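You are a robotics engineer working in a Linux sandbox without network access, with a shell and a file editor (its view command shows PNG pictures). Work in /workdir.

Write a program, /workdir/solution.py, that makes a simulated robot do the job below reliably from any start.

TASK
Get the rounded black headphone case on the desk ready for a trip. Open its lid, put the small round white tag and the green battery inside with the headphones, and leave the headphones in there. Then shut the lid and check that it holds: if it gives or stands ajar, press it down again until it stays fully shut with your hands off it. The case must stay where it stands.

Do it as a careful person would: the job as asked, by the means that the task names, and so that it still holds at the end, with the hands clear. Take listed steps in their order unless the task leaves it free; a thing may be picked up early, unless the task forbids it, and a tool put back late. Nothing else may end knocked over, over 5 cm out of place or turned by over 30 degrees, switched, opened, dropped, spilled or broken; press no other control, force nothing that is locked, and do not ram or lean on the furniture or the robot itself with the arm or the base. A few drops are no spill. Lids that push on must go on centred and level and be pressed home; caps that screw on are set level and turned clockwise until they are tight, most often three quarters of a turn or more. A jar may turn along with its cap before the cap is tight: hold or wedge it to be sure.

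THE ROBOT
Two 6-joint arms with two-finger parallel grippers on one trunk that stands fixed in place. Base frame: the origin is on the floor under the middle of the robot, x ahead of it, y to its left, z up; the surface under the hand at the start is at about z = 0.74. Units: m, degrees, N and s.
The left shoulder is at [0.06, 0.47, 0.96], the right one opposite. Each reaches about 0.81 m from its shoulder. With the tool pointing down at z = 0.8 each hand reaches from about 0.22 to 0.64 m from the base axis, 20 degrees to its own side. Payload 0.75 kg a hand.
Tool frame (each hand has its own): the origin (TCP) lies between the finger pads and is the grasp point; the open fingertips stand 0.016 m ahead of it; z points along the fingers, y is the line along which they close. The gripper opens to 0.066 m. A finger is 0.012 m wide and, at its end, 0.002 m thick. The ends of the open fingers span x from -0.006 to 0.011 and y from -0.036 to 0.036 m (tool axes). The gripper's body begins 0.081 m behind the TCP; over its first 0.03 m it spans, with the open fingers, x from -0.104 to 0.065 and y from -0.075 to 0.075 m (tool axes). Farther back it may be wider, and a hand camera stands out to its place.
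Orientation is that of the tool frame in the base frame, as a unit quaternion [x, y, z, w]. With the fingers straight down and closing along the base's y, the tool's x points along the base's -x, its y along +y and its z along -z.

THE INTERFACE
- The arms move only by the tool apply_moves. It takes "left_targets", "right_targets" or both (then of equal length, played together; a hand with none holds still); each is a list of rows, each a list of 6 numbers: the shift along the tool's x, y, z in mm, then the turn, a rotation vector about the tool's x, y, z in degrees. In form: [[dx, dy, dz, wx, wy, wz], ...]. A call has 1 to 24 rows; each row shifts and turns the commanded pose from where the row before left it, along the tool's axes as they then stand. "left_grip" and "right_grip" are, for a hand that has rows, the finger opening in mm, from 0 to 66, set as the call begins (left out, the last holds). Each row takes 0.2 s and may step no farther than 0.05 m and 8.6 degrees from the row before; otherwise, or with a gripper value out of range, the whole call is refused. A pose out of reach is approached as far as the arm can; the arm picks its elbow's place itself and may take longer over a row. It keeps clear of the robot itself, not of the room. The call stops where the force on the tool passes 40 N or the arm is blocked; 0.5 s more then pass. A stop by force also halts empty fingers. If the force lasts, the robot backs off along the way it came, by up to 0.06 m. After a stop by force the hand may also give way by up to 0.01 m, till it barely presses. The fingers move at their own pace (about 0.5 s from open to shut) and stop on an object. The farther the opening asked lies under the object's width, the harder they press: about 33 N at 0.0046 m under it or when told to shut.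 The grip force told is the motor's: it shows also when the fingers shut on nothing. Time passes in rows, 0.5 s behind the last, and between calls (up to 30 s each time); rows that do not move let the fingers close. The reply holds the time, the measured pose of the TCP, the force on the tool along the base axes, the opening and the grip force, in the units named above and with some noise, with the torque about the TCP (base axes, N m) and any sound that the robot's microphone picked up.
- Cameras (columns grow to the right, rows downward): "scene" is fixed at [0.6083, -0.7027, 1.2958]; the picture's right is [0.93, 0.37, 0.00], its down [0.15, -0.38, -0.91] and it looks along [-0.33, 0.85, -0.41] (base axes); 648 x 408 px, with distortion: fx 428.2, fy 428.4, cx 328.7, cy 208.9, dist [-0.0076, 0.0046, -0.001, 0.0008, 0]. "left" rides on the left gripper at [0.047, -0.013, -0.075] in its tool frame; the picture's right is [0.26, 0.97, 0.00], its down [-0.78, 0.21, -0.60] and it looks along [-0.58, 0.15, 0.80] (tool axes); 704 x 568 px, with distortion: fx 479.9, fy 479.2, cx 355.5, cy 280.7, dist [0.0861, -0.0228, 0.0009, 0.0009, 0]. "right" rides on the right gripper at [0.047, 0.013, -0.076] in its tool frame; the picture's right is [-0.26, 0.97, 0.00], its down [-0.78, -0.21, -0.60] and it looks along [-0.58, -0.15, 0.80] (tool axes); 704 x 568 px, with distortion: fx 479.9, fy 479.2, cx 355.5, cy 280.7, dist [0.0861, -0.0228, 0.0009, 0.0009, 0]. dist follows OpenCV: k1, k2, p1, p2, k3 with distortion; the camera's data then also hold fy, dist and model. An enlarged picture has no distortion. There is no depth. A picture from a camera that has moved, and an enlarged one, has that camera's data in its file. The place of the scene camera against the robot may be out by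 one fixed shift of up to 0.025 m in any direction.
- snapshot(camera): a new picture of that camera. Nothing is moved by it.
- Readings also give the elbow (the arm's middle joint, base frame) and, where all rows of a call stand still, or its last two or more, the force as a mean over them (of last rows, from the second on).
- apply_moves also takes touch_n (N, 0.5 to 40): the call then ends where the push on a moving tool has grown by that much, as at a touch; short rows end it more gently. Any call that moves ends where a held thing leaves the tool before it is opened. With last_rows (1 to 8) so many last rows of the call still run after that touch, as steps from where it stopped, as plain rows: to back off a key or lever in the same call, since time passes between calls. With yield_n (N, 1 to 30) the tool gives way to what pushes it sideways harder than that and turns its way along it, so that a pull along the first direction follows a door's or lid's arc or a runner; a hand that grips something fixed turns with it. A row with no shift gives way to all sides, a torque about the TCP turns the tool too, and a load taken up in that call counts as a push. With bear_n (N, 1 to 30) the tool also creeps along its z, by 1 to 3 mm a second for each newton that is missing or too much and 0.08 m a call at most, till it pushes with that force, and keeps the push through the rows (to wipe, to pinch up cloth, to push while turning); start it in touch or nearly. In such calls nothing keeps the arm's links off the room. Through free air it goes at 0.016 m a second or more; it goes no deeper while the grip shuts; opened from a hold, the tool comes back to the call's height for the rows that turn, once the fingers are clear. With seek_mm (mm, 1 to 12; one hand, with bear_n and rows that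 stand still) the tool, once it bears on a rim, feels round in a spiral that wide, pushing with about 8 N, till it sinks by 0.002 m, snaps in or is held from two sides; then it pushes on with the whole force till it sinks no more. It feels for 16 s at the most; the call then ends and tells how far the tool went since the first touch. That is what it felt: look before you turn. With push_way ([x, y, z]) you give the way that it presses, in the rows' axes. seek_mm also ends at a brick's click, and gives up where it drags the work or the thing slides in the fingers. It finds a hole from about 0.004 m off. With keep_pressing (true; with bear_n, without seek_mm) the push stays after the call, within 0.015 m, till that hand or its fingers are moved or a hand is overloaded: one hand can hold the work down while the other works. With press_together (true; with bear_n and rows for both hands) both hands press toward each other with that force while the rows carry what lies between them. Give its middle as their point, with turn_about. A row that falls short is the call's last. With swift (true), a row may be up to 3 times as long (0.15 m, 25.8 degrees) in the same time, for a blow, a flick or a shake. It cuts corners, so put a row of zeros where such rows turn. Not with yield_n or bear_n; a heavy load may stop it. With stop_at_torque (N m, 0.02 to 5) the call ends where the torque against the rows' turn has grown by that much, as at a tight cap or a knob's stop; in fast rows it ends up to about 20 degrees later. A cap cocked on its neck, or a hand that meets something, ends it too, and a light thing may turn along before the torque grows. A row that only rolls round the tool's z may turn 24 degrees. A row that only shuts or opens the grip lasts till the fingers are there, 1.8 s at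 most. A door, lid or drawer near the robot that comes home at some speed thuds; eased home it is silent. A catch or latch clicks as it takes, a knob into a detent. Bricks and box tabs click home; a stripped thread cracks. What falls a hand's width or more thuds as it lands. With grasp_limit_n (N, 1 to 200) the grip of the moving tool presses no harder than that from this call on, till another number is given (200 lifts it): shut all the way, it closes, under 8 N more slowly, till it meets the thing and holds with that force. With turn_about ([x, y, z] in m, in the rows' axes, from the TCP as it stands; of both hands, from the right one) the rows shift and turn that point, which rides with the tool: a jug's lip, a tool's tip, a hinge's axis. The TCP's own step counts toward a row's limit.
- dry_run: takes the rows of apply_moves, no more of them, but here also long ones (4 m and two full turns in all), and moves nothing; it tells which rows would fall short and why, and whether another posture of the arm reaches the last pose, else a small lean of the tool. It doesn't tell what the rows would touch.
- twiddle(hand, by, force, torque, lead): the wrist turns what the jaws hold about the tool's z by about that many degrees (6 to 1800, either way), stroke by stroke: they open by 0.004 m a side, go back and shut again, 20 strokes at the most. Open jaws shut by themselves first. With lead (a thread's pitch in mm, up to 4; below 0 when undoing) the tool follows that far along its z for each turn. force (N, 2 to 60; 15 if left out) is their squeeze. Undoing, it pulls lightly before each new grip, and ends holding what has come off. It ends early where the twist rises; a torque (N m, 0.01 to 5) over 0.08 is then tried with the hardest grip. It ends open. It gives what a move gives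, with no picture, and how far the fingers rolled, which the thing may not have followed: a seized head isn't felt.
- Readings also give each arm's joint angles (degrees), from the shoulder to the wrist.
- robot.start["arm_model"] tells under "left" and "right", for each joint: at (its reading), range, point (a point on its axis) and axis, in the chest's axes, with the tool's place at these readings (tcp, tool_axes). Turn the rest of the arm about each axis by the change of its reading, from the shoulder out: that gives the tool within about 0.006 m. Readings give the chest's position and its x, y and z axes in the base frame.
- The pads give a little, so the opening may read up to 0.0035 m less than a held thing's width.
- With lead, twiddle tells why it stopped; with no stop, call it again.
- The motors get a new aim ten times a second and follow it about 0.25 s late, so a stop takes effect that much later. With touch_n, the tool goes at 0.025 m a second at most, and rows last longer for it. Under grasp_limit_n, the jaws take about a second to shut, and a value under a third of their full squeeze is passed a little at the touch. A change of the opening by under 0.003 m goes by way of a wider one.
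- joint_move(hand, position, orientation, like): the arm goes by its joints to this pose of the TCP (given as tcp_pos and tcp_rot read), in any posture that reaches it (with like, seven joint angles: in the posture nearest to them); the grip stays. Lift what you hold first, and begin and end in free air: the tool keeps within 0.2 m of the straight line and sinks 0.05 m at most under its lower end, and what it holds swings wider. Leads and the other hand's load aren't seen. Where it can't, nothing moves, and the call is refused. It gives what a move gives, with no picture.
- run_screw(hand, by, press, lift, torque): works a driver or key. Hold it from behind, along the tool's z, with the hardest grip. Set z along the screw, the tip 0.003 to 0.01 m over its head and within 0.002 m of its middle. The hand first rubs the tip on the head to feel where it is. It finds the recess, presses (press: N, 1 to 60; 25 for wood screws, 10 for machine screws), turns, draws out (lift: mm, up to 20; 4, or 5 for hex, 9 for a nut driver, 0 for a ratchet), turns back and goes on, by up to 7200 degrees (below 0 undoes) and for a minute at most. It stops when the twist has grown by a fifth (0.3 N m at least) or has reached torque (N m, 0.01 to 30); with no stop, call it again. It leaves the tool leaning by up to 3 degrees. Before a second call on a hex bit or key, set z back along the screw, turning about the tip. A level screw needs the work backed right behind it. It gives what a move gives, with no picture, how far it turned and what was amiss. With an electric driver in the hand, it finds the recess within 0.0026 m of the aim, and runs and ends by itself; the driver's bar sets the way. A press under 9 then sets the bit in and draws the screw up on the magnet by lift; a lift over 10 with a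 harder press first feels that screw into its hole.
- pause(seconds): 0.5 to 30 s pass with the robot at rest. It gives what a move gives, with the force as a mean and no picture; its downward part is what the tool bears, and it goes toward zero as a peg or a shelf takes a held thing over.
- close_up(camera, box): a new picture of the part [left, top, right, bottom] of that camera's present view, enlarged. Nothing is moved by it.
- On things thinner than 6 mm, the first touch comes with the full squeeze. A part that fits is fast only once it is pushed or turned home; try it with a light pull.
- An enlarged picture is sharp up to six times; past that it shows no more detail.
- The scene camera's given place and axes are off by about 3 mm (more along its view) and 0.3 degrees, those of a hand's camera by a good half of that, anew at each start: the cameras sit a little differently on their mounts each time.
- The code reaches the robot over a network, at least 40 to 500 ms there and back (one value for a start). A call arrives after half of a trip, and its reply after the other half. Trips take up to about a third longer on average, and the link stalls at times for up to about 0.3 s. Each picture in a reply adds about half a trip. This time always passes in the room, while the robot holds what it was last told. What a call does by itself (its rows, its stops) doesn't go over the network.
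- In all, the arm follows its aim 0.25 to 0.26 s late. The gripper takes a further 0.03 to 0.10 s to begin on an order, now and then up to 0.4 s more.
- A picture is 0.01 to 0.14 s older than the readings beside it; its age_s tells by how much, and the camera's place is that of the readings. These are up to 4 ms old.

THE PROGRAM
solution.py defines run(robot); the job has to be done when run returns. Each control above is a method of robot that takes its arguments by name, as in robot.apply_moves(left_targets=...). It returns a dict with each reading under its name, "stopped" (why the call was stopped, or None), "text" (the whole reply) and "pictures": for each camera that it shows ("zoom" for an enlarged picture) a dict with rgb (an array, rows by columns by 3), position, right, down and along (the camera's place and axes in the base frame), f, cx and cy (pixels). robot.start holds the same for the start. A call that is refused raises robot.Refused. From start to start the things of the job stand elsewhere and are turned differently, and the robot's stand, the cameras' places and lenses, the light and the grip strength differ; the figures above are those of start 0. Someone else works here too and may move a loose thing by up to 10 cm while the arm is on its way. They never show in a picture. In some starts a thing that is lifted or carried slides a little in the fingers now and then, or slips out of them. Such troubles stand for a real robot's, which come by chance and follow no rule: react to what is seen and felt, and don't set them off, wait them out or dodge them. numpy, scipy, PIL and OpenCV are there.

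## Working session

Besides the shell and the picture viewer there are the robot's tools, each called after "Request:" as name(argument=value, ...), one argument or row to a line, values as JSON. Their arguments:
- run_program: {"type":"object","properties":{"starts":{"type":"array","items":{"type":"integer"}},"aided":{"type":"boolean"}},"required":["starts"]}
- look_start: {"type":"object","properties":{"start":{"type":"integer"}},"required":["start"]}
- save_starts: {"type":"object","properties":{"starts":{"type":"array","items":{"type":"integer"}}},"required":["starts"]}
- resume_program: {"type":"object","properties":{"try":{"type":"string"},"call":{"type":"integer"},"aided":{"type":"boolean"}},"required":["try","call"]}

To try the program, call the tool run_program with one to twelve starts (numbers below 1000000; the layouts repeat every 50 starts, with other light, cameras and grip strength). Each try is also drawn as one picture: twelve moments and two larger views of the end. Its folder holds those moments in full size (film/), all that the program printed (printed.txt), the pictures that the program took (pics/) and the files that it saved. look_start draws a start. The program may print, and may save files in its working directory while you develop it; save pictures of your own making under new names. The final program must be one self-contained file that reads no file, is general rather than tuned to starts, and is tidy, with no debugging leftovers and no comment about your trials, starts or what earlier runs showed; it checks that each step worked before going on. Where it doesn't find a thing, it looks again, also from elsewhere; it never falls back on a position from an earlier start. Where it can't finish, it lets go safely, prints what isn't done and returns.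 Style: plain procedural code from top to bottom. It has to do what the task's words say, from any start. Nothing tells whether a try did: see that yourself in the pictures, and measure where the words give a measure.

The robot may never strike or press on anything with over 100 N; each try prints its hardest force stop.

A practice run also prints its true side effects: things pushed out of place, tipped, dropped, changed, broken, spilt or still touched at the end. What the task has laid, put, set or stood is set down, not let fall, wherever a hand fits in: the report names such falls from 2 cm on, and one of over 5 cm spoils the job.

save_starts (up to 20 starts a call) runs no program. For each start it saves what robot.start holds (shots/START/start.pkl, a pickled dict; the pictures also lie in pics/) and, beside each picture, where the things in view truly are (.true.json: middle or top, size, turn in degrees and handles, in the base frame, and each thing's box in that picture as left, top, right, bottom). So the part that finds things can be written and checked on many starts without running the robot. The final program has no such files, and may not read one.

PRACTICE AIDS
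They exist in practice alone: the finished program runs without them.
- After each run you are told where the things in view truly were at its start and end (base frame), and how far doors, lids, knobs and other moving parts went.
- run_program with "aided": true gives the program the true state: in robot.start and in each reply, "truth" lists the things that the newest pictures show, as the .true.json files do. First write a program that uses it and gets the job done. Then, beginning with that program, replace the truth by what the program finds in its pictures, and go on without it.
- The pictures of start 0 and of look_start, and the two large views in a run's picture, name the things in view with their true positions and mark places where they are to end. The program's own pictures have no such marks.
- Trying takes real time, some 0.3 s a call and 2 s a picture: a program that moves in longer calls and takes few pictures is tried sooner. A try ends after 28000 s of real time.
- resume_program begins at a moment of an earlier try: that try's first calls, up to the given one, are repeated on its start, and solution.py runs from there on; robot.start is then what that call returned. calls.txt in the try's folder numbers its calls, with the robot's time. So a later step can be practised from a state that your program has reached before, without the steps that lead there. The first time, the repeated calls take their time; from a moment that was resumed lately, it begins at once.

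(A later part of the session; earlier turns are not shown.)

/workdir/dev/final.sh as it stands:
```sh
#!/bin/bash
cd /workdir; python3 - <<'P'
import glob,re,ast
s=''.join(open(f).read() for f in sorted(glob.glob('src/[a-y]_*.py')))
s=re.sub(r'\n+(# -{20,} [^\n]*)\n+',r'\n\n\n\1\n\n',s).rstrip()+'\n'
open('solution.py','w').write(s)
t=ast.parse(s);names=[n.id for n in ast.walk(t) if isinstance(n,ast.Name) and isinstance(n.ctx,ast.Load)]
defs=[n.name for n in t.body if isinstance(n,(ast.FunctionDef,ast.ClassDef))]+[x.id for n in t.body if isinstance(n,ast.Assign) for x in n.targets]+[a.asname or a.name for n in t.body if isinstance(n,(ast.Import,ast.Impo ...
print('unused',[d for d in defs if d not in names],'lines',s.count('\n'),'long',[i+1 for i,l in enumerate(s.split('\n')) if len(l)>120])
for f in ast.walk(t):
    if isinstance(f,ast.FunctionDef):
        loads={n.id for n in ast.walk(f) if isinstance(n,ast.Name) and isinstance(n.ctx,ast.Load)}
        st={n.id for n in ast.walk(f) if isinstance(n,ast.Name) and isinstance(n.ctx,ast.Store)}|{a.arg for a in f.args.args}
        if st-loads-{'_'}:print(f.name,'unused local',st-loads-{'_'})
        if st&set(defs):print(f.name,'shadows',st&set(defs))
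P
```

```bash
cd /workdir; rm -rf src_v030; cp -r src src_v030; dev/final.sh; grep -n "_LOG\|pickle\|open(\|truth\|print(" solution.py; grep -n "#" solution.py | grep -v "# -----" | cut -c1-170; md5sum solution.py
```

```text
unused ['run'] lines 1267 long []
793:def swing_lid_open(robot):
812:            swing_lid_open(robot)
1262:        print("Stopped:", reason)
1267:    print("Not done: " + ", ".join(undone) if undone else "The tag and the battery are packed and the lid is shut.")
14:# The robot. Joint angles are those of the six joints that move.
26:CAMERA_SPREAD = np.array([0.0012, 0.0012, 0.0012, 0.25, 0.25, 0.25])  # of a calibrated camera's pose
28:# The desk and the case.
41:POCKET = np.array([0, 0.025, FLOOR])  # the free floor inside the headband
43:# The things to pack: length, width and height as they lie.
45:CLEAR_OF_ALL = 36  # a finger opening (mm) in which neither of them can stay wedged
46:LOW_PASS = 0.012  # the least room around a thing that is carried; it goes low, in case it slips
47:ABOVE = np.array([0, 0, 0.06])  # from where a thing is set down to where it is clear of the rim
48:OVER = np.array([0, 0, 0.035])  # and to where it is clear of the headphones
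49:EASY = 6.5  # the highest cost of a carry that still counts as easy
51:# What is known so far; run() fills these.
859:    lifting = at_tab(0, -0.006)  # toward the hinge as well, as a straight pull can spring a sound catch
879:            gives = attempt < 2 and lid_gives(robot)  # more tugs would walk the case off its place
895:                 for gap in (5, 35)]  # highlights and lettering break up the green
926:        smear = height / 2 * np.linalg.norm(ray[:2]) / abs(ray[2])  # a slanting view stretches the outline
1115:    short = grasp @ pose((0.002, 0, 0))  # the fingertips skid on a little as they meet the desk
1226:            lower_lid(robot)  # the open lid bars the way to it
8ea0ed7b6bee60cbdcf1c238701eb3c5  solution.py
```

Request:
run_program(
  starts=[30,31,32,33,34,35,36,37,38,39],
)

```text
start 30: the program ran to its end; ended at 381 s after 183 calls; force stops 0; side effects: none; picture: runs/031_start30/film.png
truly, at the start (base frame, m): headphone case lid middle [0.511, -0.081, 0.816], turned to -0.0 degrees (shut 0.0, open 115.0); plastic token middle [0.367, -0.012, 0.742], turned 54.0 degrees; rechargeable battery middle [0.306, -0.267, 0.747], turned 38.0 degrees; left mouse button middle [0.429, -0.502, 0.768], slid to -0.0 (shut 0.0, open 0.001); headphone case middle [0.51, -0.08, 0.763], turned 0.0 degrees; laptop enter key middle [0.475, 0.237, 0.751], slid to -0.0 (shut 0.0, open 0.001); computer mouse middle [0.402, -0.516, 0.76], turned -89.0 degrees; mouse wheel middle [0.434, -0.516, 0.763], turned to -0.0 degrees (shut 0.0, open 360.0); curved monitor middle [0.715, -0.021, 1.043], turned to 0.0 degrees (shut -3.0, open 14.0); drum volume knob middle [0.331, -0.586, 0.804], turned to 180.0 degrees (shut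 0.0, open 270.0)
truly, at the end (base frame, m): headphone case lid middle [0.51, -0.082, 0.816], turned to -0.0 degrees (shut 0.0, open 115.0); laptop lid middle [0.44, 0.355, 0.805], turned to 24.4 degrees (shut 0.0, open 130.0); laptop trackpad middle [0.362, 0.35, 0.751], slid to -0.0 (shut 0.0, open 0.001); laptop space bar middle [0.43, 0.354, 0.751], slid to -0.0 (shut 0.0, open 0.001); laptop middle [0.428, 0.354, 0.746], turned 8.0 degrees; laptop enter key middle [0.475, 0.237, 0.751], slid to -0.0 (shut 0.0, open 0.001); drum volume knob middle [0.331, -0.586, 0.804], turned to 180.0 degrees (shut 0.0, open 270.0); left mouse button middle [0.429, -0.502, 0.768], slid to -0.0 (shut 0.0, open 0.001); computer mouse middle [0.402, -0.516, 0.76], turned -89.0 degrees; drum swing knob middle [0.387, -0.583, 0.804], turned to 90.0 degrees (shut 0.0, open 270.0); right mouse button middle [0.429, -0.532, 0.767], slid to -0.0 (shut 0.0, open 0.001); drum accent knob middle [0.425, -0.586, 0.804], turned to 90.0 degrees (shut 0.0, open 270.0); kick tune knob middle [0.379, -0.622, 0.8], turned to 135.0 degrees (shut 0.0, open 270.0); drum reverb knob middle [0.463, -0.588, 0.804], turned to 90.0 degrees (shut 0.0, open 270.0); kick decay knob middle [0.377, -0.648, 0.798], turned to 150.0 degrees (shut 0.0, open 270.0)
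truly, parts that move: headphone case lid turns from 0 (shut) to 115 (open) degrees: -0 at the start, -0 to 115 on the way, -0 at the end; left mouse button slides from 0 (shut) to 1 (open) mm: -0 at the start, -0 to -0 on the way, -0 at the end; laptop enter key slides from 0 (shut) to 1 (open) mm: -0 at the start, -0 to -0 on the way, -0 at the end; mouse wheel turns from 0 (shut) to 360 (open) degrees: -0 at the start, -0 to -0 on the way, -0 at the end; curved monitor turns from -3 (shut) to 14 (open) degrees: 0 at the start, 0 to 0 on the way, 0 at the end; drum volume knob turns from 0 (shut) to 270 (open) degrees: 180 at the start, 180 to 180 on the way, 180 at the end; laptop lid turns from 0 (shut) to 130 (open) degrees: 24.4 at the start, 24.4 to 24.4 on the way, 24.4 at the end; laptop trackpad slides from 0 (shut) to 1 (open) mm: -0 at the start, -0 to -0 on the way, -0 at the end
The tag and the battery are packed and the lid is shut.

start 31: the program ran to its end; ended at 328 s after 188 calls; force stops 0; side effects: none; picture: runs/031_start31/film.png
truly, at the start (base frame, m): headphone case lid middle [0.511, 0.019, 0.816], turned to -0.0 degrees (shut 0.0, open 115.0); plastic token middle [0.366, -0.004, 0.742], turned 10.0 degrees; rechargeable battery middle [0.394, 0.06, 0.747], turned -154.0 degrees; headphone case middle [0.51, 0.02, 0.763], turned 0.0 degrees
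truly, at the end (base frame, m): headphone case lid middle [0.513, 0.015, 0.816], turned to -0.0 degrees (shut 0.0, open 115.0); drum volume knob middle [0.331, -0.486, 0.804], turned to 180.0 degrees (shut 0.0, open 270.0); drum power switch middle [0.321, -0.519, 0.797], slid to 0.0 (shut 0.0, open 0.016); laptop lid middle [0.44, 0.455, 0.805], turned to 24.4 degrees (shut 0.0, open 130.0); left mouse button middle [0.429, -0.402, 0.768], slid to -0.0 (shut 0.0, open 0.001); drum accent knob middle [0.425, -0.486, 0.804], turned to 90.0 degrees (shut 0.0, open 270.0); computer mouse middle [0.402, -0.416, 0.76], turned -89.0 degrees; laptop trackpad middle [0.362, 0.45, 0.751], slid to -0.0 (shut 0.0, open 0.001); mouse wheel middle [0.434, -0.416, 0.763], turned to -0.0 degrees (shut 0.0, open 360.0); right mouse button middle [0.43, -0.432, 0.767], slid to -0.0 (shut 0.0, open 0.001); drum voice button middle [0.311, -0.563, 0.791], slid to -0.0 (shut 0.0, open 0.002); kick decay knob middle [0.377, -0.548, 0.798], turned to 150.0 degrees (shut 0.0, open 270.0); drum reverb knob middle [0.463, -0.488, 0.804], turned to 90.0 degrees (shut 0.0, open 270.0); drum mute button middle [0.339, -0.565, 0.791], slid to -0.0 (shut 0.0, open 0.002); laptop enter key middle [0.475, 0.337, 0.751], slid to -0.0 (shut 0.0, open 0.001); laptop middle [0.428, 0.454, 0.746], turned 8.0 degrees
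truly, parts that move: headphone case lid turns from 0 (shut) to 115 (open) degrees: -0 at the start, -0 to 115 on the way, -0 at the end; laptop lid turns from 0 (shut) to 130 (open) degrees: 24.4 at the start, 24.4 to 24.4 on the way, 24.4 at the end; laptop trackpad slides from 0 (shut) to 1 (open) mm: -0 at the start, -0 to -0 on the way, -0 at the end; laptop enter key slides from 0 (shut) to 1 (open) mm: -0 at the start, -0 to -0 on the way, -0 at the end; curved monitor turns from -3 (shut) to 14 (open) degrees: 0 at the start, 0 to 0 on the way, 0 at the end; laptop power key slides from 0 (shut) to 1 (open) mm: -0 at the start, -0 to -0 on the way, -0 at the end; laptop space bar slides from 0 (shut) to 1 (open) mm: -0 at the start, -0 to -0 on the way, -0 at the end; interface line knob turns from 0 (shut) to 270 (open) degrees: 100 at the start, 100 to 100 on the way, 100 at the end
The tag and the battery are packed and the lid is shut.

start 32: the program ran to its end; ended at 377 s after 197 calls; force stops 0; side effects: none; picture: runs/031_start32/film.png
truly, at the start (base frame, m): headphone case lid middle [0.511, -0.03, 0.816], turned to -0.0 degrees (shut 0.0, open 115.0); plastic token middle [0.32, 0.181, 0.742], turned -88.0 degrees; rechargeable battery middle [0.386, -0.185, 0.747], turned 173.0 degrees; headphone case middle [0.51, -0.03, 0.763], turned 0.0 degrees; curved monitor middle [0.715, 0.03, 1.043], turned to 0.0 degrees (shut -3.0, open 14.0)
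truly, at the end (base frame, m): headphone case lid middle [0.51, -0.031, 0.816], turned to -0.0 degrees (shut 0.0, open 115.0); laptop lid middle [0.44, 0.405, 0.805], turned to 24.4 degrees (shut 0.0, open 130.0); laptop trackpad middle [0.362, 0.4, 0.751], slid to -0.0 (shut 0.0, open 0.001); drum volume knob middle [0.332, -0.536, 0.804], turned to 180.0 degrees (shut 0.0, open 270.0); left mouse button middle [0.429, -0.452, 0.768], slid to -0.0 (shut 0.0, open 0.001); laptop middle [0.428, 0.404, 0.746], turned 8.0 degrees; computer mouse middle [0.402, -0.466, 0.76], turned -89.0 degrees; drum power switch middle [0.321, -0.569, 0.797], slid to 0.0 (shut 0.0, open 0.016); mouse wheel middle [0.434, -0.465, 0.763], turned to -0.0 degrees (shut 0.0, open 360.0); laptop enter key middle [0.475, 0.287, 0.751], slid to -0.0 (shut 0.0, open 0.001); right mouse button middle [0.43, -0.482, 0.767], slid to -0.0 (shut 0.0, open 0.001); kick decay knob middle [0.378, -0.598, 0.798], turned to 150.0 degrees (shut 0.0, open 270.0); drum voice button middle [0.311, -0.613, 0.791], slid to -0.0 (shut 0.0, open 0.002); drum mute button middle [0.339, -0.614, 0.791], slid to -0.0 (shut 0.0, open 0.002); drum delay knob middle [0.501, -0.541, 0.804], turned to 90.0 degrees (shut 0.0, open 270.0); kick pan knob middle [0.376, -0.623, 0.796], turned to 135.0 degrees (shut 0.0, open 270.0)
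truly, parts that move: headphone case lid turns from 0 (shut) to 115 (open) degrees: -0 at the start, -0 to 115 on the way, -0 at the end; curved monitor turns from -3 (shut) to 14 (open) degrees: 0 at the start, 0 to 0 on the way, 0 at the end; laptop lid turns from 0 (shut) to 130 (open) degrees: 24.4 at the start, 24.4 to 24.4 on the way, 24.4 at the end; laptop trackpad slides from 0 (shut) to 1 (open) mm: -0 at the start, -0 to -0 on the way, -0 at the end; laptop enter key slides from 0 (shut) to 1 (open) mm: -0 at the start, -0 to -0 on the way, -0 at the end; left mouse button slides from 0 (shut) to 1 (open) mm: -0 at the start, -0 to -0 on the way, -0 at the end; mouse wheel turns from 0 (shut) to 360 (open) degrees: -0 at the start, -0 to -0 on the way, -0 at the end; laptop power key slides from 0 (shut) to 1 (open) mm: -0 at the start, -0 to -0 on the way, -0 at the end
The tag and the battery are packed and the lid is shut.

start 33: the program ran to its end; ended at 395 s after 204 calls; force stops 0; side effects: none; picture: runs/031_start33/film.png
truly, at the start (base frame, m): headphone case lid middle [0.561, -0.03, 0.816], turned to -0.0 degrees (shut 0.0, open 115.0); plastic token middle [0.432, 0.092, 0.742], turned -149.0 degrees; rechargeable battery middle [0.422, 0.014, 0.747], turned -116.0 degrees
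truly, at the end (base frame, m): headphone case lid middle [0.561, -0.03, 0.816], turned to -0.0 degrees (shut 0.0, open 115.0); laptop trackpad middle [0.412, 0.4, 0.751], slid to -0.0 (shut 0.0, open 0.001); laptop lid middle [0.49, 0.405, 0.805], turned to 24.4 degrees (shut 0.0, open 130.0); drum volume knob middle [0.382, -0.536, 0.804], turned to 180.0 degrees (shut 0.0, open 270.0); drum power switch middle [0.371, -0.569, 0.797], slid to 0.0 (shut 0.0, open 0.016); computer mouse middle [0.452, -0.466, 0.76], turned -89.0 degrees; left mouse button middle [0.479, -0.452, 0.768], slid to -0.0 (shut 0.0, open 0.001); laptop middle [0.478, 0.404, 0.746], turned 8.0 degrees; mouse wheel middle [0.484, -0.465, 0.763], turned to -0.0 degrees (shut 0.0, open 360.0); right mouse button middle [0.48, -0.482, 0.767], slid to -0.0 (shut 0.0, open 0.001); laptop enter key middle [0.525, 0.287, 0.751], slid to -0.0 (shut 0.0, open 0.001); drum voice button middle [0.361, -0.613, 0.791], slid to -0.0 (shut 0.0, open 0.002); drum mute button middle [0.389, -0.614, 0.791], slid to -0.0 (shut 0.0, open 0.002); drum reverb knob middle [0.513, -0.538, 0.804], turned to 90.0 degrees (shut 0.0, open 270.0); drum load button middle [0.36, -0.64, 0.788], slid to -0.0 (shut 0.0, open 0.002); drum fill button middle [0.388, -0.642, 0.788], slid to -0.0 (shut 0.0, open 0.002)
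truly, parts that move: headphone case lid turns from 0 (shut) to 115 (open) degrees: -0 at the start, -0 to 115 on the way, -0 at the end; laptop trackpad slides from 0 (shut) to 1 (open) mm: -0 at the start, -0 to -0 on the way, -0 at the end; laptop lid turns from 0 (shut) to 130 (open) degrees: 24.4 at the start, 24.4 to 24.4 on the way, 24.4 at the end; laptop enter key slides from 0 (shut) to 1 (open) mm: -0 at the start, -0 to -0 on the way, -0 at the end; curved monitor turns from -3 (shut) to 14 (open) degrees: 0 at the start, 0 to 0 on the way, 0 at the end; left mouse button slides from 0 (shut) to 1 (open) mm: -0 at the start, -0 to -0 on the way, -0 at the end; interface line knob turns from 0 (shut) to 270 (open) degrees: 100 at the start, 100 to 100 on the way, 100 at the end; phantom power switch slides from 0 (shut) to 12 (open) mm: -0 at the start, -0 to -0 on the way, -0 at the end
The tag and the battery are packed and the lid is shut.

start 34: the program ran to its end; ended at 547 s after 279 calls; force stops 0; side effects: none; picture: runs/031_start34/film.png
truly, at the start (base frame, m): headphone case lid middle [0.561, -0.031, 0.816], turned to -0.0 degrees (shut 0.0, open 115.0); plastic token middle [0.415, 0.079, 0.742], turned -142.0 degrees; rechargeable battery middle [0.363, -0.132, 0.747], turned -69.0 degrees
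truly, at the end (base frame, m): headphone case lid middle [0.561, -0.035, 0.816], turned to -0.0 degrees (shut 0.0, open 115.0); laptop lid middle [0.489, 0.405, 0.804], turned to 23.6 degrees (shut 0.0, open 130.0); laptop trackpad middle [0.412, 0.4, 0.751], slid to -0.0 (shut 0.0, open 0.001); drum volume knob middle [0.381, -0.536, 0.804], turned to 180.0 degrees (shut 0.0, open 270.0); drum power switch middle [0.371, -0.569, 0.797], slid to 0.0 (shut 0.0, open 0.016); left mouse button middle [0.479, -0.452, 0.768], slid to -0.0 (shut 0.0, open 0.001); laptop middle [0.478, 0.404, 0.746], turned 8.0 degrees; computer mouse middle [0.452, -0.466, 0.76], turned -89.0 degrees; mouse wheel middle [0.484, -0.466, 0.763], turned to -0.0 degrees (shut 0.0, open 360.0); right mouse button middle [0.48, -0.482, 0.767], slid to -0.0 (shut 0.0, open 0.001); laptop enter key middle [0.525, 0.287, 0.751], slid to -0.0 (shut 0.0, open 0.001); drum voice button middle [0.361, -0.613, 0.791], slid to -0.0 (shut 0.0, open 0.002); drum reverb knob middle [0.513, -0.538, 0.804], turned to 90.0 degrees (shut 0.0, open 270.0); drum mute button middle [0.389, -0.615, 0.791], slid to -0.0 (shut 0.0, open 0.002); drum load button middle [0.359, -0.641, 0.788], slid to -0.0 (shut 0.0, open 0.002); drum fill button middle [0.387, -0.642, 0.788], slid to -0.0 (shut 0.0, open 0.002)
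truly, parts that move: headphone case lid turns from 0 (shut) to 115 (open) degrees: -0 at the start, -0 to 115 on the way, -0 at the end; laptop lid turns from 0 (shut) to 130 (open) degrees: 24.4 at the start, 23.6 to 24.4 on the way, 23.6 at the end; laptop trackpad slides from 0 (shut) to 1 (open) mm: -0 at the start, -0 to -0 on the way, -0 at the end; laptop enter key slides from 0 (shut) to 1 (open) mm: -0 at the start, -0 to -0 on the way, -0 at the end; curved monitor turns from -3 (shut) to 14 (open) degrees: 0 at the start, 0 to 0 on the way, 0 at the end; laptop power key slides from 0 (shut) to 1 (open) mm: -0 at the start, -0 to -0 on the way, -0 at the end; laptop space bar slides from 0 (shut) to 1 (open) mm: -0 at the start, -0 to -0 on the way, -0 at the end; interface line knob turns from 0 (shut) to 270 (open) degrees: 100 at the start, 100 to 100 on the way, 100 at the end
The tag and the battery are packed and the lid is shut.

start 35: the program ran to its end; ended at 366 s after 186 calls; force stops 0; side effects: none; picture: runs/031_start35/film.png
truly, at the start (base frame, m): headphone case lid middle [0.511, 0.02, 0.816], turned to -0.0 degrees (shut 0.0, open 115.0); plastic token middle [0.346, 0.213, 0.742], turned 111.0 degrees; rechargeable battery middle [0.285, -0.051, 0.747], turned 143.0 degrees; curved monitor middle [0.715, 0.08, 1.043], turned to 0.0 degrees (shut -3.0, open 14.0); laptop enter key middle [0.475, 0.337, 0.751], slid to -0.0 (shut 0.0, open 0.001); headphone case middle [0.51, 0.02, 0.763], turned 0.0 degrees; laptop lid middle [0.44, 0.455, 0.805], turned to 24.4 degrees (shut 0.0, open 130.0)
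truly, at the end (base frame, m): headphone case lid middle [0.514, 0.016, 0.816], turned to -0.0 degrees (shut 0.0, open 115.0); drum volume knob middle [0.332, -0.486, 0.804], turned to 180.0 degrees (shut 0.0, open 270.0); drum swing knob middle [0.387, -0.483, 0.804], turned to 90.0 degrees (shut 0.0, open 270.0); drum power switch middle [0.321, -0.519, 0.797], slid to 0.0 (shut 0.0, open 0.016); laptop lid middle [0.44, 0.455, 0.805], turned to 24.4 degrees (shut 0.0, open 130.0); left mouse button middle [0.429, -0.402, 0.768], slid to -0.0 (shut 0.0, open 0.001); computer mouse middle [0.402, -0.416, 0.76], turned -89.0 degrees; laptop trackpad middle [0.362, 0.45, 0.751], slid to -0.0 (shut 0.0, open 0.001); kick tune knob middle [0.379, -0.522, 0.8], turned to 135.0 degrees (shut 0.0, open 270.0); mouse wheel middle [0.434, -0.415, 0.763], turned to -0.0 degrees (shut 0.0, open 360.0); right mouse button middle [0.43, -0.432, 0.767], slid to -0.0 (shut 0.0, open 0.001); kick decay knob middle [0.378, -0.548, 0.798], turned to 150.0 degrees (shut 0.0, open 270.0); drum reverb knob middle [0.463, -0.488, 0.804], turned to 90.0 degrees (shut 0.0, open 270.0); drum voice button middle [0.311, -0.563, 0.791], slid to -0.0 (shut 0.0, open 0.002); drum mute button middle [0.339, -0.564, 0.791], slid to -0.0 (shut 0.0, open 0.002); laptop enter key middle [0.475, 0.337, 0.751], slid to -0.0 (shut 0.0, open 0.001)
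truly, parts that move: headphone case lid turns from 0 (shut) to 115 (open) degrees: -0 at the start, -0 to 115 on the way, -0 at the end; curved monitor turns from -3 (shut) to 14 (open) degrees: 0 at the start, 0 to 0 on the way, 0 at the end; laptop enter key slides from 0 (shut) to 1 (open) mm: -0 at the start, -0 to -0 on the way, -0 at the end; laptop lid turns from 0 (shut) to 130 (open) degrees: 24.4 at the start, 24.4 to 24.4 on the way, 24.4 at the end; laptop trackpad slides from 0 (shut) to 1 (open) mm: -0 at the start, -0 to -0 on the way, -0 at the end; left mouse button slides from 0 (shut) to 1 (open) mm: -0 at the start, -0 to -0 on the way, -0 at the end; monitor input button slides from 0 (shut) to 2 (open) mm: -0 at the start, -0 to -0 on the way, -0 at the end; right mouse button slides from 0 (shut) to 1 (open) mm: -0 at the start, -0 to -0 on the way, -0 at the end
The tag and the battery are packed and the lid is shut.

start 36: the program ran to its end; ended at 404 s after 182 calls; force stops 0; side effects: none; picture: runs/031_start36/film.png
truly, at the start (base frame, m): headphone case lid middle [0.511, -0.03, 0.816], turned to -0.0 degrees (shut 0.0, open 115.0); plastic token middle [0.347, 0.005, 0.742], turned 94.0 degrees; rechargeable battery middle [0.296, -0.052, 0.747], turned -23.0 degrees; headphone case middle [0.51, -0.03, 0.763], turned 0.0 degrees
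truly, at the end (base frame, m): headphone case lid middle [0.51, -0.031, 0.816], turned to -0.0 degrees (shut 0.0, open 115.0); laptop lid middle [0.44, 0.405, 0.805], turned to 24.4 degrees (shut 0.0, open 130.0); laptop trackpad middle [0.362, 0.4, 0.751], slid to -0.0 (shut 0.0, open 0.001); drum volume knob middle [0.332, -0.536, 0.804], turned to 180.0 degrees (shut 0.0, open 270.0); left mouse button middle [0.429, -0.452, 0.768], slid to -0.0 (shut 0.0, open 0.001); laptop middle [0.428, 0.404, 0.746], turned 8.0 degrees; computer mouse middle [0.402, -0.466, 0.76], turned -89.0 degrees; drum power switch middle [0.321, -0.569, 0.797], slid to 0.0 (shut 0.0, open 0.016); laptop enter key middle [0.475, 0.287, 0.751], slid to -0.0 (shut 0.0, open 0.001); mouse wheel middle [0.434, -0.465, 0.763], turned to -0.0 degrees (shut 0.0, open 360.0); right mouse button middle [0.43, -0.482, 0.767], slid to -0.0 (shut 0.0, open 0.001); kick decay knob middle [0.378, -0.598, 0.798], turned to 150.0 degrees (shut 0.0, open 270.0); drum voice button middle [0.311, -0.613, 0.791], slid to -0.0 (shut 0.0, open 0.002); drum mute button middle [0.339, -0.614, 0.791], slid to -0.0 (shut 0.0, open 0.002); drum delay knob middle [0.501, -0.541, 0.804], turned to 90.0 degrees (shut 0.0, open 270.0); kick pan knob middle [0.376, -0.623, 0.796], turned to 135.0 degrees (shut 0.0, open 270.0)
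truly, parts that move: headphone case lid turns from 0 (shut) to 115 (open) degrees: -0 at the start, -0 to 115 on the way, -0 at the end; laptop lid turns from 0 (shut) to 130 (open) degrees: 24.4 at the start, 24.4 to 24.4 on the way, 24.4 at the end; laptop trackpad slides from 0 (shut) to 1 (open) mm: -0 at the start, -0 to -0 on the way, -0 at the end; laptop enter key slides from 0 (shut) to 1 (open) mm: -0 at the start, -0 to -0 on the way, -0 at the end; curved monitor turns from -3 (shut) to 14 (open) degrees: 0 at the start, 0 to 0 on the way, 0 at the end; left mouse button slides from 0 (shut) to 1 (open) mm: -0 at the start, -0 to -0 on the way, -0 at the end; monitor input button slides from 0 (shut) to 2 (open) mm: -0 at the start, -0 to -0 on the way, -0 at the end; laptop power key slides from 0 (shut) to 1 (open) mm: -0 at the start, -0 to -0 on the way, -0 at the end
The tag and the battery are packed and the lid is shut.

start 37: the program ran to its end; ended at 339 s after 174 calls; force stops 0; side effects: none; picture: runs/031_start37/film.png
truly, at the start (base frame, m): headphone case lid middle [0.511, -0.081, 0.816], turned to -0.0 degrees (shut 0.0, open 115.0); plastic token middle [0.38, -0.025, 0.742], turned 60.0 degrees; rechargeable battery middle [0.402, -0.284, 0.747], turned 61.0 degrees; laptop enter key middle [0.475, 0.237, 0.751], slid to -0.0 (shut 0.0, open 0.001); laptop lid middle [0.44, 0.355, 0.805], turned to 24.4 degrees (shut 0.0, open 130.0)
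truly, at the end (base frame, m): headphone case lid middle [0.513, -0.084, 0.816], turned to -0.0 degrees (shut 0.0, open 115.0); laptop lid middle [0.44, 0.355, 0.805], turned to 24.4 degrees (shut 0.0, open 130.0); laptop trackpad middle [0.362, 0.35, 0.751], slid to -0.0 (shut 0.0, open 0.001); laptop space bar middle [0.43, 0.354, 0.751], slid to -0.0 (shut 0.0, open 0.001); laptop middle [0.428, 0.354, 0.746], turned 8.0 degrees; drum volume knob middle [0.331, -0.586, 0.804], turned to 180.0 degrees (shut 0.0, open 270.0); laptop enter key middle [0.475, 0.237, 0.751], slid to -0.0 (shut 0.0, open 0.001); left mouse button middle [0.429, -0.502, 0.768], slid to -0.0 (shut 0.0, open 0.001); computer mouse middle [0.402, -0.516, 0.76], turned -89.0 degrees; drum swing knob middle [0.387, -0.583, 0.804], turned to 90.0 degrees (shut 0.0, open 270.0); drum power switch middle [0.321, -0.619, 0.797], slid to 0.0 (shut 0.0, open 0.016); kick tune knob middle [0.379, -0.622, 0.8], turned to 135.0 degrees (shut 0.0, open 270.0); kick decay knob middle [0.377, -0.648, 0.798], turned to 150.0 degrees (shut 0.0, open 270.0)
truly, parts that move: headphone case lid turns from 0 (shut) to 115 (open) degrees: -0 at the start, -0 to 115 on the way, -0 at the end; laptop enter key slides from 0 (shut) to 1 (open) mm: -0 at the start, -0 to -0 on the way, -0 at the end; laptop lid turns from 0 (shut) to 130 (open) degrees: 24.4 at the start, 24.4 to 24.4 on the way, 24.4 at the end; laptop trackpad slides from 0 (shut) to 1 (open) mm: -0 at the start, -0 to -0 on the way, -0 at the end; laptop space bar slides from 0 (shut) to 1 (open) mm: -0 at the start, -0 to -0 on the way, -0 at the end; curved monitor turns from -3 (shut) to 14 (open) degrees: 0 at the start, 0 to 0 on the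 way, 0 at the end; left mouse button slides from 0 (shut) to 1 (open) mm: -0 at the start, -0 to -0 on the way, -0 at the end; mouse wheel turns from 0 (shut) to 360 (open) degrees: -0 at the start, -0 to -0 on the way, -0 at the end
The tag and the battery are packed and the lid is shut.

start 38: the program ran to its end; ended at 417 s after 199 calls; force stops 0; side effects: none; picture: runs/031_start38/film.png
truly, at the start (base frame, m): headphone case lid middle [0.511, 0.019, 0.816], turned to -0.0 degrees (shut 0.0, open 115.0); plastic token middle [0.458, 0.159, 0.742], turned 161.0 degrees; rechargeable battery middle [0.282, -0.068, 0.747], turned -40.0 degrees; headphone case middle [0.51, 0.02, 0.763], turned 0.0 degrees
truly, at the end (base frame, m): headphone case lid middle [0.511, 0.018, 0.816], turned to -0.0 degrees (shut 0.0, open 115.0); drum volume knob middle [0.331, -0.486, 0.804], turned to 180.0 degrees (shut 0.0, open 270.0); drum swing knob middle [0.387, -0.483, 0.804], turned to 90.0 degrees (shut 0.0, open 270.0); laptop lid middle [0.44, 0.455, 0.805], turned to 24.4 degrees (shut 0.0, open 130.0); drum power switch middle [0.321, -0.519, 0.797], slid to 0.0 (shut 0.0, open 0.016); left mouse button middle [0.429, -0.402, 0.768], slid to -0.0 (shut 0.0, open 0.001); computer mouse middle [0.402, -0.416, 0.76], turned -89.0 degrees; drum accent knob middle [0.425, -0.486, 0.804], turned to 90.0 degrees (shut 0.0, open 270.0); mouse wheel middle [0.434, -0.416, 0.763], turned to -0.0 degrees (shut 0.0, open 360.0); right mouse button middle [0.43, -0.432, 0.767], slid to -0.0 (shut 0.0, open 0.001); drum voice button middle [0.311, -0.563, 0.791], slid to -0.0 (shut 0.0, open 0.002); kick decay knob middle [0.377,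 -0.548, 0.798], turned to 150.0 degrees (shut 0.0, open 270.0); drum reverb knob middle [0.463, -0.488, 0.804], turned to 90.0 degrees (shut 0.0, open 270.0); drum mute button middle [0.339, -0.565, 0.791], slid to -0.0 (shut 0.0, open 0.002); laptop middle [0.428, 0.454, 0.746], turned 8.0 degrees; clap tune knob middle [0.436, -0.526, 0.8], turned to 135.0 degrees (shut 0.0, open 270.0)
truly, parts that move: headphone case lid turns from 0 (shut) to 115 (open) degrees: -0 at the start, -0 to 115 on the way, -0 at the end; laptop lid turns from 0 (shut) to 130 (open) degrees: 24.4 at the start, 24.4 to 24.4 on the way, 24.4 at the end; laptop trackpad slides from 0 (shut) to 1 (open) mm: -0 at the start, -0 to -0 on the way, -0 at the end; curved monitor turns from -3 (shut) to 14 (open) degrees: 0 at the start, 0 to 0 on the way, 0 at the end; left mouse button slides from 0 (shut) to 1 (open) mm: -0 at the start, -0 to -0 on the way, -0 at the end; laptop enter key slides from 0 (shut) to 1 (open) mm: -0 at the start, -0 to -0 on the way, -0 at the end; laptop power key slides from 0 (shut) to 1 (open) mm: -0 at the start, -0 to -0 on the way, -0 at the end; right mouse button slides from 0 (shut) to 1 (open) mm: -0 at the start, -0 to -0 on the way, -0 at the end
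The tag and the battery are packed and the lid is shut.

start 39: the program ran to its end; ended at 725 s after 341 calls; force stops 0; side effects: cell on the floor; picture: runs/031_start39/film.png
truly, at the start (base frame, m): headphone case lid middle [0.511, 0.019, 0.816], turned to -0.0 degrees (shut 0.0, open 115.0); plastic token middle [0.362, 0.169, 0.742], turned 149.0 degrees; rechargeable battery middle [0.315, 0.077, 0.747], turned 20.0 degrees; headphone case middle [0.51, 0.02, 0.763], turned 0.0 degrees; laptop lid middle [0.44, 0.455, 0.805], turned to 24.4 degrees (shut 0.0, open 130.0); curved monitor middle [0.715, 0.079, 1.043], turned to 0.0 degrees (shut -3.0, open 14.0)
truly, at the end (base frame, m): headphone case lid middle [0.507, 0.203, 0.873], turned to 115.0 degrees (shut 0.0, open 115.0); plastic token middle [0.519, 0.047, 0.746], turned 103.0 degrees; headphone case top [0.504, 0.022, 0.744], turned -1.0 degrees; drum volume knob middle [0.331, -0.486, 0.804], turned to 180.0 degrees (shut 0.0, open 270.0); laptop lid middle [0.44, 0.455, 0.805], turned to 24.4 degrees (shut 0.0, open 130.0); drum power switch middle [0.321, -0.519, 0.797], slid to 0.0 (shut 0.0, open 0.016); left mouse button middle [0.429, -0.402, 0.768], slid to -0.0 (shut 0.0, open 0.001); drum accent knob middle [0.425, -0.486, 0.804], turned to 90.0 degrees (shut 0.0, open 270.0); laptop trackpad middle [0.362, 0.45, 0.751], slid to -0.0 (shut 0.0, open 0.001); computer mouse middle [0.402, -0.416, 0.76], turned -89.0 degrees; mouse wheel middle [0.434, -0.416, 0.763], turned to -0.0 degrees (shut 0.0, open 360.0); right mouse button middle [0.43, -0.432, 0.767], slid to -0.0 (shut 0.0, open 0.001); drum reverb knob middle [0.463, -0.488, 0.804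], turned to 90.0 degrees (shut 0.0, open 270.0); kick decay knob middle [0.377, -0.548, 0.798], turned to 150.0 degrees (shut 0.0, open 270.0); drum voice button middle [0.311, -0.563, 0.791], slid to -0.0 (shut 0.0, open 0.002); drum mute button middle [0.339, -0.565, 0.791], slid to -0.0 (shut 0.0, open 0.002)
truly, parts that move: headphone case lid turns from 0 (shut) to 115 (open) degrees: -0 at the start, -0 to 115 on the way, 115 at the end; laptop lid turns from 0 (shut) to 130 (open) degrees: 24.4 at the start, 24.4 to 24.4 on the way, 24.4 at the end; curved monitor turns from -3 (shut) to 14 (open) degrees: 0 at the start, 0 to 0 on the way, 0 at the end; laptop trackpad slides from 0 (shut) to 1 (open) mm: -0 at the start, -0 to -0 on the way, -0 at the end; laptop enter key slides from 0 (shut) to 1 (open) mm: -0 at the start, -0 to -0 on the way, -0 at the end; left mouse button slides from 0 (shut) to 1 (open) mm: -0 at the start, -0 to -0 on the way, -0 at the end; laptop power key slides from 0 (shut) to 1 (open) mm: -0 at the start, -0 to -0 on the way, -0 at the end; laptop space bar slides from 0 (shut) to 1 (open) mm: -0 at the start, -0 to -0 on the way, -0 at the end
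Stopped: the battery was not found
Not done: pack the battery, shut the lid
```

```bash
cd /workdir; ls; ls runs | tail -15; md5sum solution.py; ls runs/031_start39; cat runs/031_start39/printed.txt
```

```text
dev
pics
runs
shots
solution.py
src
src_v021
src_v026
src_v030
start0
tab.py
030_start118
030_start121
030_start122
030_start125
030_start128
031_start30
031_start31
031_start32
031_start33
031_start34
031_start35
031_start36
031_start37
031_start38
031_start39
8ea0ed7b6bee60cbdcf1c238701eb3c5  solution.py
calls.txt
film
film.png
pics
printed.txt
solution.py
Stopped: the battery was not found
Not done: pack the battery, shut the lid
```

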